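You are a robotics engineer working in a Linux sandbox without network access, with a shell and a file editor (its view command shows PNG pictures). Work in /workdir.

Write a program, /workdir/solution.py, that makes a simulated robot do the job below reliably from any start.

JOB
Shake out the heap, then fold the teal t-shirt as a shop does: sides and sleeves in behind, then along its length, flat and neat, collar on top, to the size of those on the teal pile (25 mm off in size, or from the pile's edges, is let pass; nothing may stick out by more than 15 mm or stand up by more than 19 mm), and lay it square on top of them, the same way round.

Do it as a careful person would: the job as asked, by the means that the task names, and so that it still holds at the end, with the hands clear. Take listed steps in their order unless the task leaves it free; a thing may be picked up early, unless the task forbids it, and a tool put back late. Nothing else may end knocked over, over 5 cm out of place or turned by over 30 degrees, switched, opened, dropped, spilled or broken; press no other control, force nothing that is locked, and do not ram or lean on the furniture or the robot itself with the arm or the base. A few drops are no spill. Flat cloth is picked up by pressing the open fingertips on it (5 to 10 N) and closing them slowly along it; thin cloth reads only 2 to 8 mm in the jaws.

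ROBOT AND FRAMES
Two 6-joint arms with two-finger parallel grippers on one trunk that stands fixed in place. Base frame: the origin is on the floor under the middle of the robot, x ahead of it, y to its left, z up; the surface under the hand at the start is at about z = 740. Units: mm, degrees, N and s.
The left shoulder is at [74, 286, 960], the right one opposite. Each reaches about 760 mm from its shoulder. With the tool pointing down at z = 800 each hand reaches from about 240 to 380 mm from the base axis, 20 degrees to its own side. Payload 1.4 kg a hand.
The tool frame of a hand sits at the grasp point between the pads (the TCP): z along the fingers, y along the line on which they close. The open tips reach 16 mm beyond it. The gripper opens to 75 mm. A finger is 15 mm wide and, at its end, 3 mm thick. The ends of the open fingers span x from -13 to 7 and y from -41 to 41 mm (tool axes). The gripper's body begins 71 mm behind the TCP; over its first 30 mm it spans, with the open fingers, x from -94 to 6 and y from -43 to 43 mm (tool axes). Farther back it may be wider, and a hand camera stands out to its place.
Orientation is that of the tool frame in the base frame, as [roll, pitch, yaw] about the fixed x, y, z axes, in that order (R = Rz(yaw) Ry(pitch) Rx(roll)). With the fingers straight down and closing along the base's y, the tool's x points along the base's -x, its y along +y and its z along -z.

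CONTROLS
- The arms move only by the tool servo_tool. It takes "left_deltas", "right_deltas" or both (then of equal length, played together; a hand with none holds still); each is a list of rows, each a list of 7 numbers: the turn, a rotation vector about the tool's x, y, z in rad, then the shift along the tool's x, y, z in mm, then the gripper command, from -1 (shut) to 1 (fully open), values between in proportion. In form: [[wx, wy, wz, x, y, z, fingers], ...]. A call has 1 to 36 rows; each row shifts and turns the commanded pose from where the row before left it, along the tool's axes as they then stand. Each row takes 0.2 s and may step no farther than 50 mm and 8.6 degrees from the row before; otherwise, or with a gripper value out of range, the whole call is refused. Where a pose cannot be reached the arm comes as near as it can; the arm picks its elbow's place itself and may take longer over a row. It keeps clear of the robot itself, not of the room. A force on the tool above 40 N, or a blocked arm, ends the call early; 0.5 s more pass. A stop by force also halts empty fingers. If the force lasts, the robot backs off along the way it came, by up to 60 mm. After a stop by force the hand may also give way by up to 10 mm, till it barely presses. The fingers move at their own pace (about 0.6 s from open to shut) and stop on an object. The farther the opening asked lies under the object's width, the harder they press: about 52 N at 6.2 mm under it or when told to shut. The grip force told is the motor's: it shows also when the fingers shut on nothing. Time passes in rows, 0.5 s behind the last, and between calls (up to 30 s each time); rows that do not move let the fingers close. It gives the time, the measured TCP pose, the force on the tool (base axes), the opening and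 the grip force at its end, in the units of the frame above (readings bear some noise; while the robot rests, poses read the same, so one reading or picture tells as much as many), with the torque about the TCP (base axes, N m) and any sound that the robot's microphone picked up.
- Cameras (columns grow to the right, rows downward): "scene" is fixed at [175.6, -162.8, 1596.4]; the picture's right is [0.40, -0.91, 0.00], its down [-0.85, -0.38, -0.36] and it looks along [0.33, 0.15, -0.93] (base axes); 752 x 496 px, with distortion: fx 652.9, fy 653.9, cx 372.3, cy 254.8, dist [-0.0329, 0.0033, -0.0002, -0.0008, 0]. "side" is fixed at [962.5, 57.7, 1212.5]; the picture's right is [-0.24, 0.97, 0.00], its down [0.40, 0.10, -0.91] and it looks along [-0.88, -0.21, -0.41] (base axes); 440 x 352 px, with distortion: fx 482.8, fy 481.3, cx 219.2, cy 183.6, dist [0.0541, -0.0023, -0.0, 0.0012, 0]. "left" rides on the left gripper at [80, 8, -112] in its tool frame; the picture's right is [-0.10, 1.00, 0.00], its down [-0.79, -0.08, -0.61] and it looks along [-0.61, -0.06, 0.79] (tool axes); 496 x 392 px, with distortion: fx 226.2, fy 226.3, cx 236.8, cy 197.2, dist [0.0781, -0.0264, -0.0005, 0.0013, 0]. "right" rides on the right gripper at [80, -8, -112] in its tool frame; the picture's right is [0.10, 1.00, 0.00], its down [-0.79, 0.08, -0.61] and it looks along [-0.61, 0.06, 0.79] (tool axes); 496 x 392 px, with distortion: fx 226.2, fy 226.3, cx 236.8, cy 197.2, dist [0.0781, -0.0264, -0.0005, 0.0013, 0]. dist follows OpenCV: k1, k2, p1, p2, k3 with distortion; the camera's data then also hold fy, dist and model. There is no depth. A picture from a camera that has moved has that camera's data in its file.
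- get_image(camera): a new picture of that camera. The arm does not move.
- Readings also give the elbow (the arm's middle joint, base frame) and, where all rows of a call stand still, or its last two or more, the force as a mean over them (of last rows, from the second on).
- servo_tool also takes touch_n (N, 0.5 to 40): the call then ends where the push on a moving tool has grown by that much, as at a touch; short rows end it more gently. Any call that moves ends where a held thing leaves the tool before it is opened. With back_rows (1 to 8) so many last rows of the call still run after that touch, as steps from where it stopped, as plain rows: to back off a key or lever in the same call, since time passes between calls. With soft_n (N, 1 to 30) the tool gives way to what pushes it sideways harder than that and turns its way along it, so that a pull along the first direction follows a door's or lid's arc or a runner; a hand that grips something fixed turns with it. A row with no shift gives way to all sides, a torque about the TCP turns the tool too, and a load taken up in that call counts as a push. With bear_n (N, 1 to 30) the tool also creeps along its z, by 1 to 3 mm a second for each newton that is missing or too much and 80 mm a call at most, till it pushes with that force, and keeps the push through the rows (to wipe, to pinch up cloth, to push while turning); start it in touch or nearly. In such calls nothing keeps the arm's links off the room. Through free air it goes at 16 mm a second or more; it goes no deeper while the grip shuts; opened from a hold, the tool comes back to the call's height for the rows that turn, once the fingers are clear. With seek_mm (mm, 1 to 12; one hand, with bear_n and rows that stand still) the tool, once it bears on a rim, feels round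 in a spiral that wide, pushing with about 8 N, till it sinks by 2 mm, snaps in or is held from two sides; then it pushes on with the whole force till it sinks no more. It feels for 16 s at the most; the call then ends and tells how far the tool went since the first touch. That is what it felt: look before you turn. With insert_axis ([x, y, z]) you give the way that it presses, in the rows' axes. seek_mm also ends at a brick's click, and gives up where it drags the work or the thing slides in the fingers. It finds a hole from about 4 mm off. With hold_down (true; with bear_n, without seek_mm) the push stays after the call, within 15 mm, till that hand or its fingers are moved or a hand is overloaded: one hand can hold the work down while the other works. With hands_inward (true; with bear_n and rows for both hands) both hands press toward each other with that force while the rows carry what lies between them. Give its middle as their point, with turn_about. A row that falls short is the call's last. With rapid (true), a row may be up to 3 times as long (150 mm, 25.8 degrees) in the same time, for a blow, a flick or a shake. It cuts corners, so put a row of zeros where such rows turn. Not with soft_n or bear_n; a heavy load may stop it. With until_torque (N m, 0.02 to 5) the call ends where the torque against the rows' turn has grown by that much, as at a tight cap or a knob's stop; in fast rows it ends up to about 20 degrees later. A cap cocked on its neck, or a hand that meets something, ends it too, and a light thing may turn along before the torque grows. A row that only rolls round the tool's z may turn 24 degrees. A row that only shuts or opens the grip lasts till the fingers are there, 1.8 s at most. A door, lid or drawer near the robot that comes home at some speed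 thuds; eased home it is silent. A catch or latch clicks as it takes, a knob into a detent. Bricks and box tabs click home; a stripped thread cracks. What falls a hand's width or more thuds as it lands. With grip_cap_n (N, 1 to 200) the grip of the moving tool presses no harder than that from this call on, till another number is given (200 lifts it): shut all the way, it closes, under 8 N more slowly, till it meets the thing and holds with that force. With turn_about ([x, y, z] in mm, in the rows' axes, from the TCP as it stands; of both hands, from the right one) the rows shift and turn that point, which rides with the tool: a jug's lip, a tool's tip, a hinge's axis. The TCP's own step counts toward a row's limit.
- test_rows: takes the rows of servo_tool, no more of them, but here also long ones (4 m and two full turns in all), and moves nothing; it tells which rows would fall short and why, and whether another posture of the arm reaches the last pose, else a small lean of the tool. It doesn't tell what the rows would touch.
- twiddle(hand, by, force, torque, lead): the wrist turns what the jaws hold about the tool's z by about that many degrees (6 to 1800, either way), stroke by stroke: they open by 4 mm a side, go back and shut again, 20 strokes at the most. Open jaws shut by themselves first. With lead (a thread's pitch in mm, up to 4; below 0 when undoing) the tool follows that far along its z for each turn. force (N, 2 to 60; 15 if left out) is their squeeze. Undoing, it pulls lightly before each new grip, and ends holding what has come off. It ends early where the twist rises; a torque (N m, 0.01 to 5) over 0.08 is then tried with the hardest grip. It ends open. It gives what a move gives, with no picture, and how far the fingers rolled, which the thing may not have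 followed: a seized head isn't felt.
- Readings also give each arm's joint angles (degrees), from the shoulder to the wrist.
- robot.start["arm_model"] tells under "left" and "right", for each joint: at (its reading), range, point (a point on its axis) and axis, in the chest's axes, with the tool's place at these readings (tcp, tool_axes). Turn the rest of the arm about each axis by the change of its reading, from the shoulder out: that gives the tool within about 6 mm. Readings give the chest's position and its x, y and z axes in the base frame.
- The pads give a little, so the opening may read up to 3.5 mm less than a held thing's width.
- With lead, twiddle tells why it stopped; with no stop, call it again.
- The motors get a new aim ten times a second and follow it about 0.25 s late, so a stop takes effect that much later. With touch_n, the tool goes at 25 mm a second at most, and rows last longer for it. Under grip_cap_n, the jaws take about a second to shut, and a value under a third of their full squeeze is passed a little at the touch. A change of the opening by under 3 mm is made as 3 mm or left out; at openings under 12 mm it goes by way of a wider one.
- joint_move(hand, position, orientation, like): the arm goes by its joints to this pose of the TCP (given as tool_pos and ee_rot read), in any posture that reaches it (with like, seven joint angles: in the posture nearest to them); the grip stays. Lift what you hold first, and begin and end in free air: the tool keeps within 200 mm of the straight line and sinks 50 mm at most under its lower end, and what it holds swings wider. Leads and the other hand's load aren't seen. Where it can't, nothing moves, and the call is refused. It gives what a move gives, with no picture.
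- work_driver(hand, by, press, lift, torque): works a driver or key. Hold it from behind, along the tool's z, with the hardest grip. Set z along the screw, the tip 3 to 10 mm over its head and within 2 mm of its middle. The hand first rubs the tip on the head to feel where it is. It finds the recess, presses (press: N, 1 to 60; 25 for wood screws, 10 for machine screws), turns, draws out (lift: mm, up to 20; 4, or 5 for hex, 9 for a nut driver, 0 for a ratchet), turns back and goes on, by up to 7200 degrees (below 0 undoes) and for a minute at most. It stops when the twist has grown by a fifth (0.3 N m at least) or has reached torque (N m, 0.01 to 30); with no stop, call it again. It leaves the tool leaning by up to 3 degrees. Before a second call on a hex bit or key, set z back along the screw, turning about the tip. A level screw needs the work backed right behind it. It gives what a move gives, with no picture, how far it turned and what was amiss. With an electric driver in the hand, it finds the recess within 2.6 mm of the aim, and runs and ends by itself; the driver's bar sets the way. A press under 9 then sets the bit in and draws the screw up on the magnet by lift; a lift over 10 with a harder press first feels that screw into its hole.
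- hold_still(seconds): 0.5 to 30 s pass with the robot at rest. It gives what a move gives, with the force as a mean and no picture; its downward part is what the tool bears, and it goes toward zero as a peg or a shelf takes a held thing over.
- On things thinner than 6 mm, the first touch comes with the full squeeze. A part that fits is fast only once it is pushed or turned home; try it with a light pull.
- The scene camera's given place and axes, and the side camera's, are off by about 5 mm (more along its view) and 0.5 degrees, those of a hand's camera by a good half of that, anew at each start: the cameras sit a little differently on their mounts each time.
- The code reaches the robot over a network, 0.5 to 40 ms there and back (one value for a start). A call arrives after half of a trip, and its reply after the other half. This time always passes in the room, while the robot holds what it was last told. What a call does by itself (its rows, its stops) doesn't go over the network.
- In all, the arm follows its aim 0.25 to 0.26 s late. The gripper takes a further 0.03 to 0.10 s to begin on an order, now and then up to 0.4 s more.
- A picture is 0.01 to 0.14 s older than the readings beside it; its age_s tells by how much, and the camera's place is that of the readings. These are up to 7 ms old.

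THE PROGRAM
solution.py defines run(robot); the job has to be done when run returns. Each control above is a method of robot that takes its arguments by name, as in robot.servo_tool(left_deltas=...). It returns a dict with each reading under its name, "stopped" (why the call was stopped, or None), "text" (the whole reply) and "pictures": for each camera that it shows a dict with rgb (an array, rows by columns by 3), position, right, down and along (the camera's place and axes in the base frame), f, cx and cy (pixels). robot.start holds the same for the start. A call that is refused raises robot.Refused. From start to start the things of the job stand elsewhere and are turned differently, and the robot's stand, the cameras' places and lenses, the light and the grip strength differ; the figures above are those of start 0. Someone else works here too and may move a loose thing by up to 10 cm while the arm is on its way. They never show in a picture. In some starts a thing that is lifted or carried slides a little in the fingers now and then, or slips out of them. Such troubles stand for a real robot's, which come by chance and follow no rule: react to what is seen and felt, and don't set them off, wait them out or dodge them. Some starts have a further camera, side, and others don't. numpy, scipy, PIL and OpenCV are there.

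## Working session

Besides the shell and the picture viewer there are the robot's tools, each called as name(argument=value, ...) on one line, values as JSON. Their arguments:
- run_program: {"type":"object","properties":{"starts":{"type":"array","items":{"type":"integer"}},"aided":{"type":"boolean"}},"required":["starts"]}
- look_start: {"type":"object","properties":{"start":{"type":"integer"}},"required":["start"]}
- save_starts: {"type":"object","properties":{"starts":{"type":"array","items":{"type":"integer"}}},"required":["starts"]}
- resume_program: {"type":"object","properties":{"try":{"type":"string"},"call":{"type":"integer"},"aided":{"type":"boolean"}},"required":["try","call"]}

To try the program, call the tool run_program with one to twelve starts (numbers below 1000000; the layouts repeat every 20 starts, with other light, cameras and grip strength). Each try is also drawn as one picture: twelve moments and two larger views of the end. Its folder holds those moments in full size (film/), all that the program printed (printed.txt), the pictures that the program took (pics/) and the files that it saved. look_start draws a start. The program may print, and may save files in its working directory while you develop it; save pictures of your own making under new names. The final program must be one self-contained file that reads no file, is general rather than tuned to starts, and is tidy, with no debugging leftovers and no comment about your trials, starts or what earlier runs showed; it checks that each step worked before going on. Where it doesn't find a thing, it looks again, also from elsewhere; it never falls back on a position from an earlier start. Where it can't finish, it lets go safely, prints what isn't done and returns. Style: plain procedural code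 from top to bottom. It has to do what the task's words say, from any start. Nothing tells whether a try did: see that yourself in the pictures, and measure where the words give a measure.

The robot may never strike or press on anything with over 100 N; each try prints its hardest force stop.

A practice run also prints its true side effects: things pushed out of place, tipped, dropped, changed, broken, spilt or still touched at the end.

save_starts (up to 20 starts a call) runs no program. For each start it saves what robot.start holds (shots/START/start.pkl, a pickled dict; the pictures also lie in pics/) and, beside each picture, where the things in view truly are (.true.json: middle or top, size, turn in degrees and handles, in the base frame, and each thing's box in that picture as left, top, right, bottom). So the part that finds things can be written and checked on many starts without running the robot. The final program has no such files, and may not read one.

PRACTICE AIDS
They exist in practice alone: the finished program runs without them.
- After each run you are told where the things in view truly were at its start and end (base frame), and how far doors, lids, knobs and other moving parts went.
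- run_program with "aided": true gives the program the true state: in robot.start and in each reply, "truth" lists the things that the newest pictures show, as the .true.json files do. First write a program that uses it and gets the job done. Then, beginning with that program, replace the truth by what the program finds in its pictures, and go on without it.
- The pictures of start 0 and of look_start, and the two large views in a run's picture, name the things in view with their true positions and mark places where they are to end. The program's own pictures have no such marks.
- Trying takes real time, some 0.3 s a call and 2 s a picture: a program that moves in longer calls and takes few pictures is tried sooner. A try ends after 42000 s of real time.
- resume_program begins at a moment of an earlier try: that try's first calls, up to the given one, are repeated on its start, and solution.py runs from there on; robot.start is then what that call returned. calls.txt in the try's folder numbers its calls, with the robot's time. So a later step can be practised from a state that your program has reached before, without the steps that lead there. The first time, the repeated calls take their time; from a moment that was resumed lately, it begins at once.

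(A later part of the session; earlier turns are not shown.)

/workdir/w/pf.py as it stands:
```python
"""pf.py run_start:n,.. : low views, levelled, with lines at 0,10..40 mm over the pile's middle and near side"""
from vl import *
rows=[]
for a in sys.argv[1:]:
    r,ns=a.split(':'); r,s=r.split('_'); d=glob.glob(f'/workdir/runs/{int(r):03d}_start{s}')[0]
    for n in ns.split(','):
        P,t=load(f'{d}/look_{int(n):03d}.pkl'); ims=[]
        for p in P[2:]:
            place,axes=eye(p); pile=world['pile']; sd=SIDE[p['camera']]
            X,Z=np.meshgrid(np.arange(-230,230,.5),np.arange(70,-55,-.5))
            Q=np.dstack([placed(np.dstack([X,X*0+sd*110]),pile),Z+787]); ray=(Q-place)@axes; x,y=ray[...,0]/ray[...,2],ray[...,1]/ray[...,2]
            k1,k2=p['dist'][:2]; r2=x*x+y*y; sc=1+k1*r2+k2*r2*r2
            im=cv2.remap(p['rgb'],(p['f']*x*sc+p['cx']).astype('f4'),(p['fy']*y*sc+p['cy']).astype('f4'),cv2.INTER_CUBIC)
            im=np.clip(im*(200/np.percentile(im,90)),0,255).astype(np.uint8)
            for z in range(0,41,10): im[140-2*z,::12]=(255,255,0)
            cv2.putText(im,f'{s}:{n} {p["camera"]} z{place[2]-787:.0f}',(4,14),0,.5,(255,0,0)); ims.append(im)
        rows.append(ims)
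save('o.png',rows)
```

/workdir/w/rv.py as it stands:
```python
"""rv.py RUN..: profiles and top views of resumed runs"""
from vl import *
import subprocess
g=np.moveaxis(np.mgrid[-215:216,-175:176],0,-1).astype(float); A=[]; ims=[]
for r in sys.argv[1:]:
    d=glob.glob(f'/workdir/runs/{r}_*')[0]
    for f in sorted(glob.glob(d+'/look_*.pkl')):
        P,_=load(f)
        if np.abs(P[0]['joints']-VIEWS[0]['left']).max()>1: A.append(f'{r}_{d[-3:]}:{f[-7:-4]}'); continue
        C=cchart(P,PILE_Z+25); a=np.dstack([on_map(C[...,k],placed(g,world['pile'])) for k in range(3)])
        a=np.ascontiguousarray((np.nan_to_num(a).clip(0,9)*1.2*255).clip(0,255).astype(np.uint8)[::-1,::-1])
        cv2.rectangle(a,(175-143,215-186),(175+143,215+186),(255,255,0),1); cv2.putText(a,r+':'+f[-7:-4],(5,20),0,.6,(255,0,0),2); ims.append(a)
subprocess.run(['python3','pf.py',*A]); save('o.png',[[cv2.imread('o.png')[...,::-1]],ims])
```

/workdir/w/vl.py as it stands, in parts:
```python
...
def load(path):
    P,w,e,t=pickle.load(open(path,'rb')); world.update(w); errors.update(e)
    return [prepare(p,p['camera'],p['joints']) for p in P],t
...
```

```bash
cd /workdir; python3 w/build.py; cmp solution.py w/solution_final.py && echo clean; grep -v "^#" runs/099_start325/log.txt | cut -c1-260; cd w; timeout 60 python3 rv.py 099 2>&1 | tail -3; ls /workdir/runs/099_start325
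```

```text
1477 lines; longest 137
clean
JUDGE start top 44.0 corners [[155, 100, 13], [-171, 124, 20], [-186, -114, 17], [158, -147, 17]] neck [187, -16, 6] middle [-17, -1, 13] own [[96, 43, 19], [-33, -10, 15]] [386.  17.  -1.]
JUDGE middle top 47.0 corners [[132, 124, 17], [-154, 132, 19], [-186, -113, 19], [157, -146, 17]] neck [187, -17, 3] middle [-16, -1, 12] own [[96, 42, 14], [-34, -8, 10]] [386.  17.  -1.]
JUDGE sides top 43.0 corners [[154, 102, 8], [-155, 132, 12], [-188, -115, 15], [150, -153, 5]] neck [183, -19, 5] middle [-17, -1, 11] own [[95, 42, 15], [-35, -8, 10]] [387.  17.  -1.]
LOOK 39
checked True
JUDGE checked top 43.0 corners [[154, 102, 8], [-155, 132, 12], [-188, -115, 15], [150, -153, 5]] neck [183, -19, 5] middle [-17, -1, 11] own [[95, 42, 15], [-35, -8, 10]] [387.  17.  -1.]
LOOK 64
LOOK 87
LOOK 107
back True
LOOK 114
JUDGE end top 43.0 corners [[-156, 131, 13], [-186, -117, 16], [161, -144, -2], [155, 103, 8]] neck [185, -16, 4] middle [-16, -2, 11] own [[95, 43, 14], [-34, -8, 10]] [ 343. -550.   -9.]
  File "/workdir/w/vl.py", line 33, in save
    W=max(r.shape[1] for r in R); A=np.vstack([np.pad(r,((0,4),(0,W-r.shape[1]),(0,0))) for r in R])
ValueError: max() iterable argument is empty
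calls.txt
film
film.png
log.txt
look_039.pkl
look_064.pkl
look_087.pkl
look_107.pkl
look_114.pkl
pics
printed.txt
solution.py
```

View /workdir/runs/099_start325/film.png

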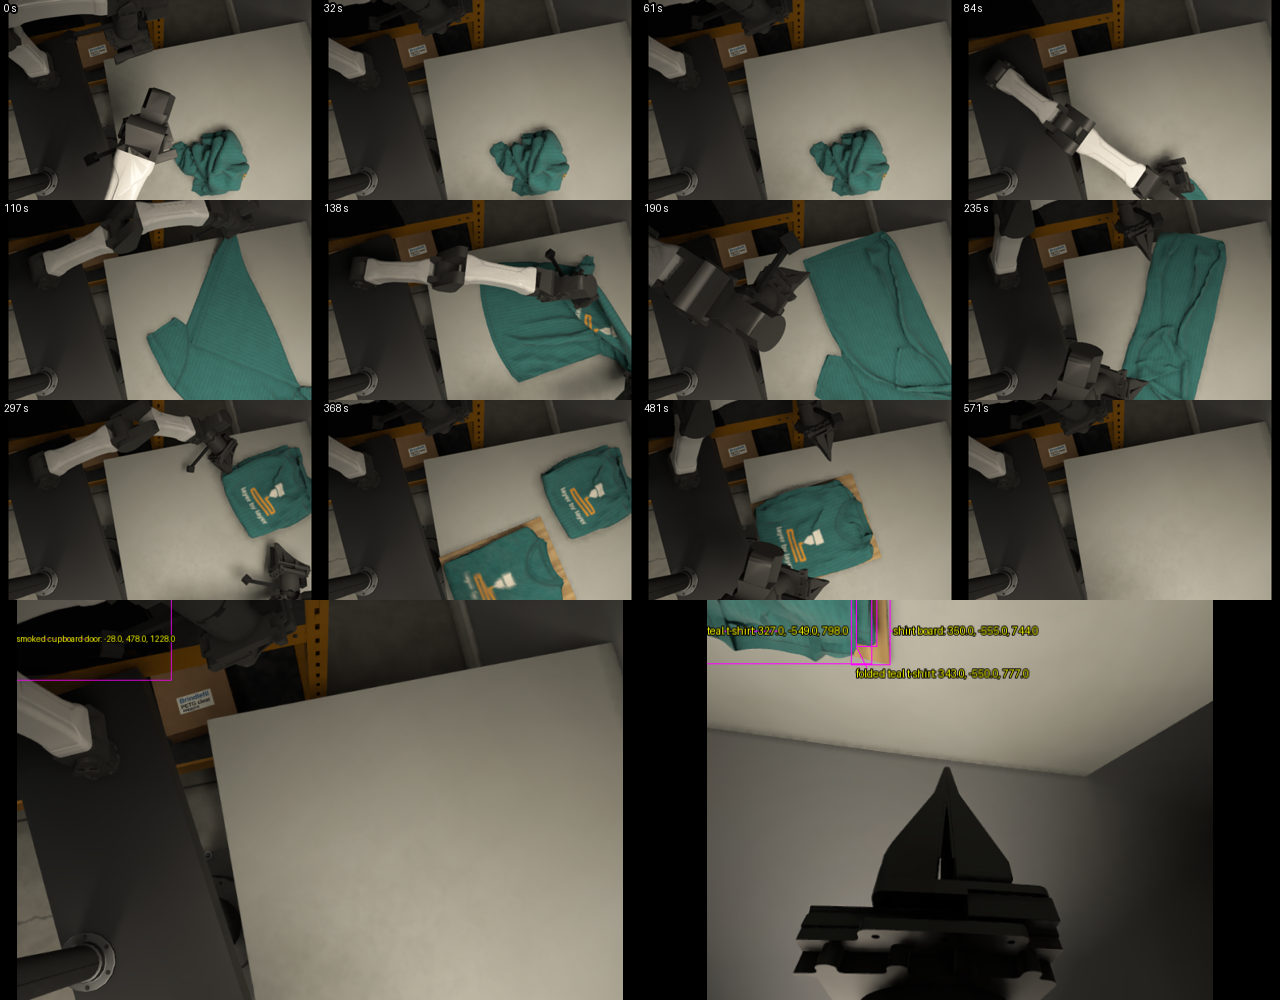

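```bash
cd /workdir; ls runs/099_start325/pics/*.png | head -8; python3 - <<'E'
import cv2,glob,numpy as np
F=sorted(glob.glob('/workdir/runs/099_start325/pics/*.png'))
import pickle
P=pickle.load(open('/workdir/runs/099_start325/look_039.pkl','rb'))[0]
im=[cv2.resize(np.ascontiguousarray(p['rgb'][...,::-1]),(620,490)) for p in P[:4]]
while len(im)<4: im.append(np.zeros_like(im[0]))
cv2.imwrite('/workdir/w/o.png',np.vstack([np.hstack(im[:2]),np.hstack(im[2:])]))
E
timeout 200 python3 -B /tmp/r1.py 2>&1 | tail -6; grep -n "devrun\|open(\|pickle\|truth\|imwrite" solution.py; grep -n "print(" solution.py; rm -rf __pycache__; cmp solution.py w/solution_final.py && echo clean
```

```text
runs/099_start325/pics/407_left.png
runs/099_start325/pics/408_right.png
runs/099_start325/pics/410_left.png
runs/099_start325/pics/411_right.png
runs/099_start325/pics/434_left.png
runs/099_start325/pics/435_right.png
runs/099_start325/pics/437_left.png
runs/099_start325/pics/438_right.png
stack 36 19
pat_middle 16 25
pat_sides 16 25
check_pile 16 26
put_board_back 12 26
end [] 477.7
917:def shows_print(pictures, pose):
1043:        if share > 0.45 and abs(pose[2] - turn) < 12 and not shows_print(pictures, pose):
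1098:    if min(hem_share, top_share) < 0.55 or skewed or shows_print(pictures, top):
1180:def find_print(pictures, hem, z=TABLE_Z):
1244:        distance, slant = find_print([take_picture("scene")], hem) or (ABOVE_CREASE + (y + 30 - PAST_HEM) / 2, 0)
1260:    distance, _ = find_print(pictures, moved(packet, (250, 0)) - (0, 0, 90)) or (0, 0)
1395:    distance, _ = find_print(pictures, moved(world["pile"], (64, 0)) - (0, 0, 90), PILE_Z) or (0, 0)
1433:            print(f"{step.__name__}: {trouble}")
1470:        print("Not done: the shirt is untouched, as the table and the pile were not found.")
1474:        print("Not done: the shirt does not lie neatly folded on the pile.")
1476:        print("Not done: the pile is not back in its place.")
clean
```

View /workdir/w/o.png

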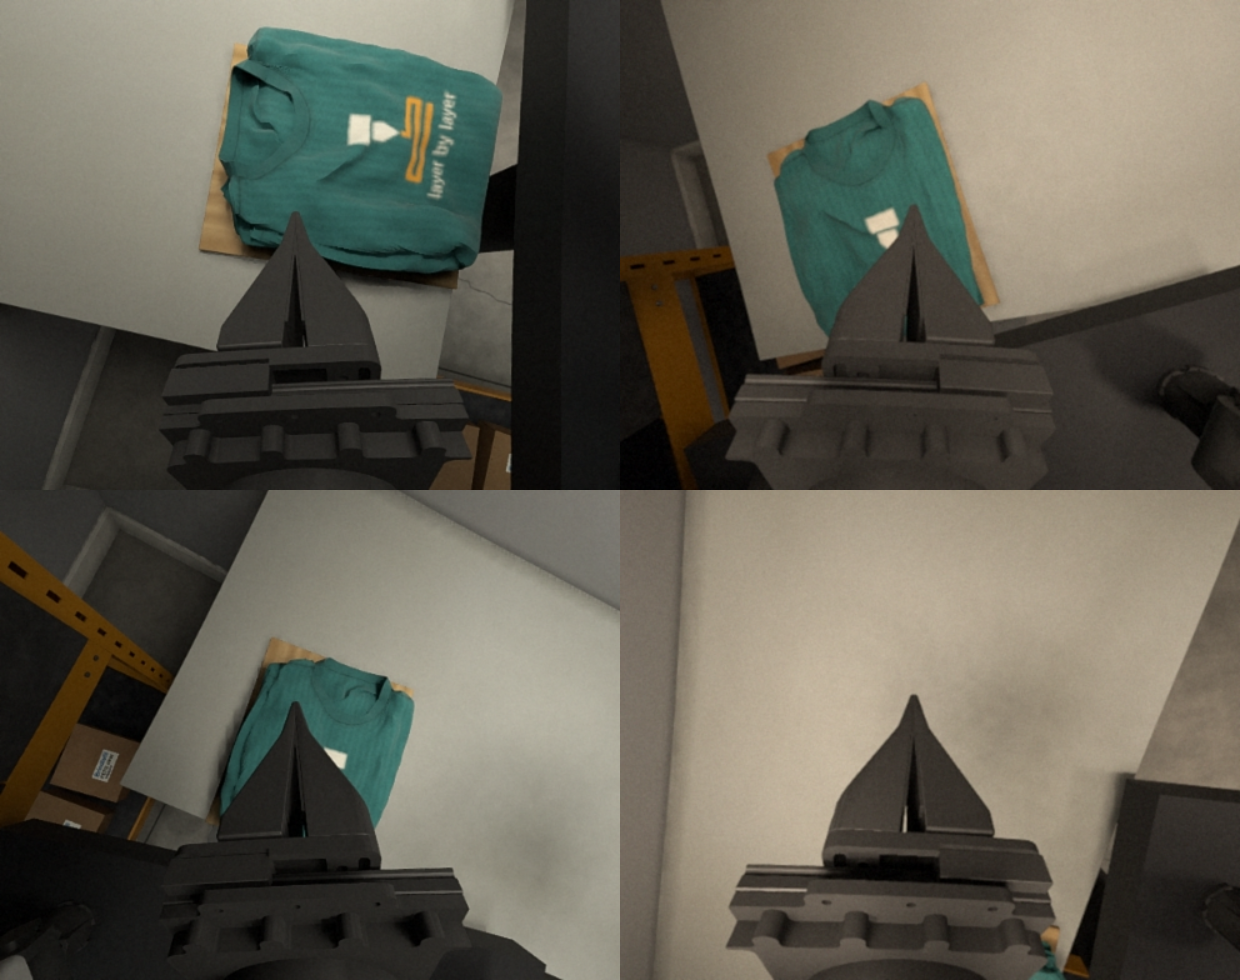

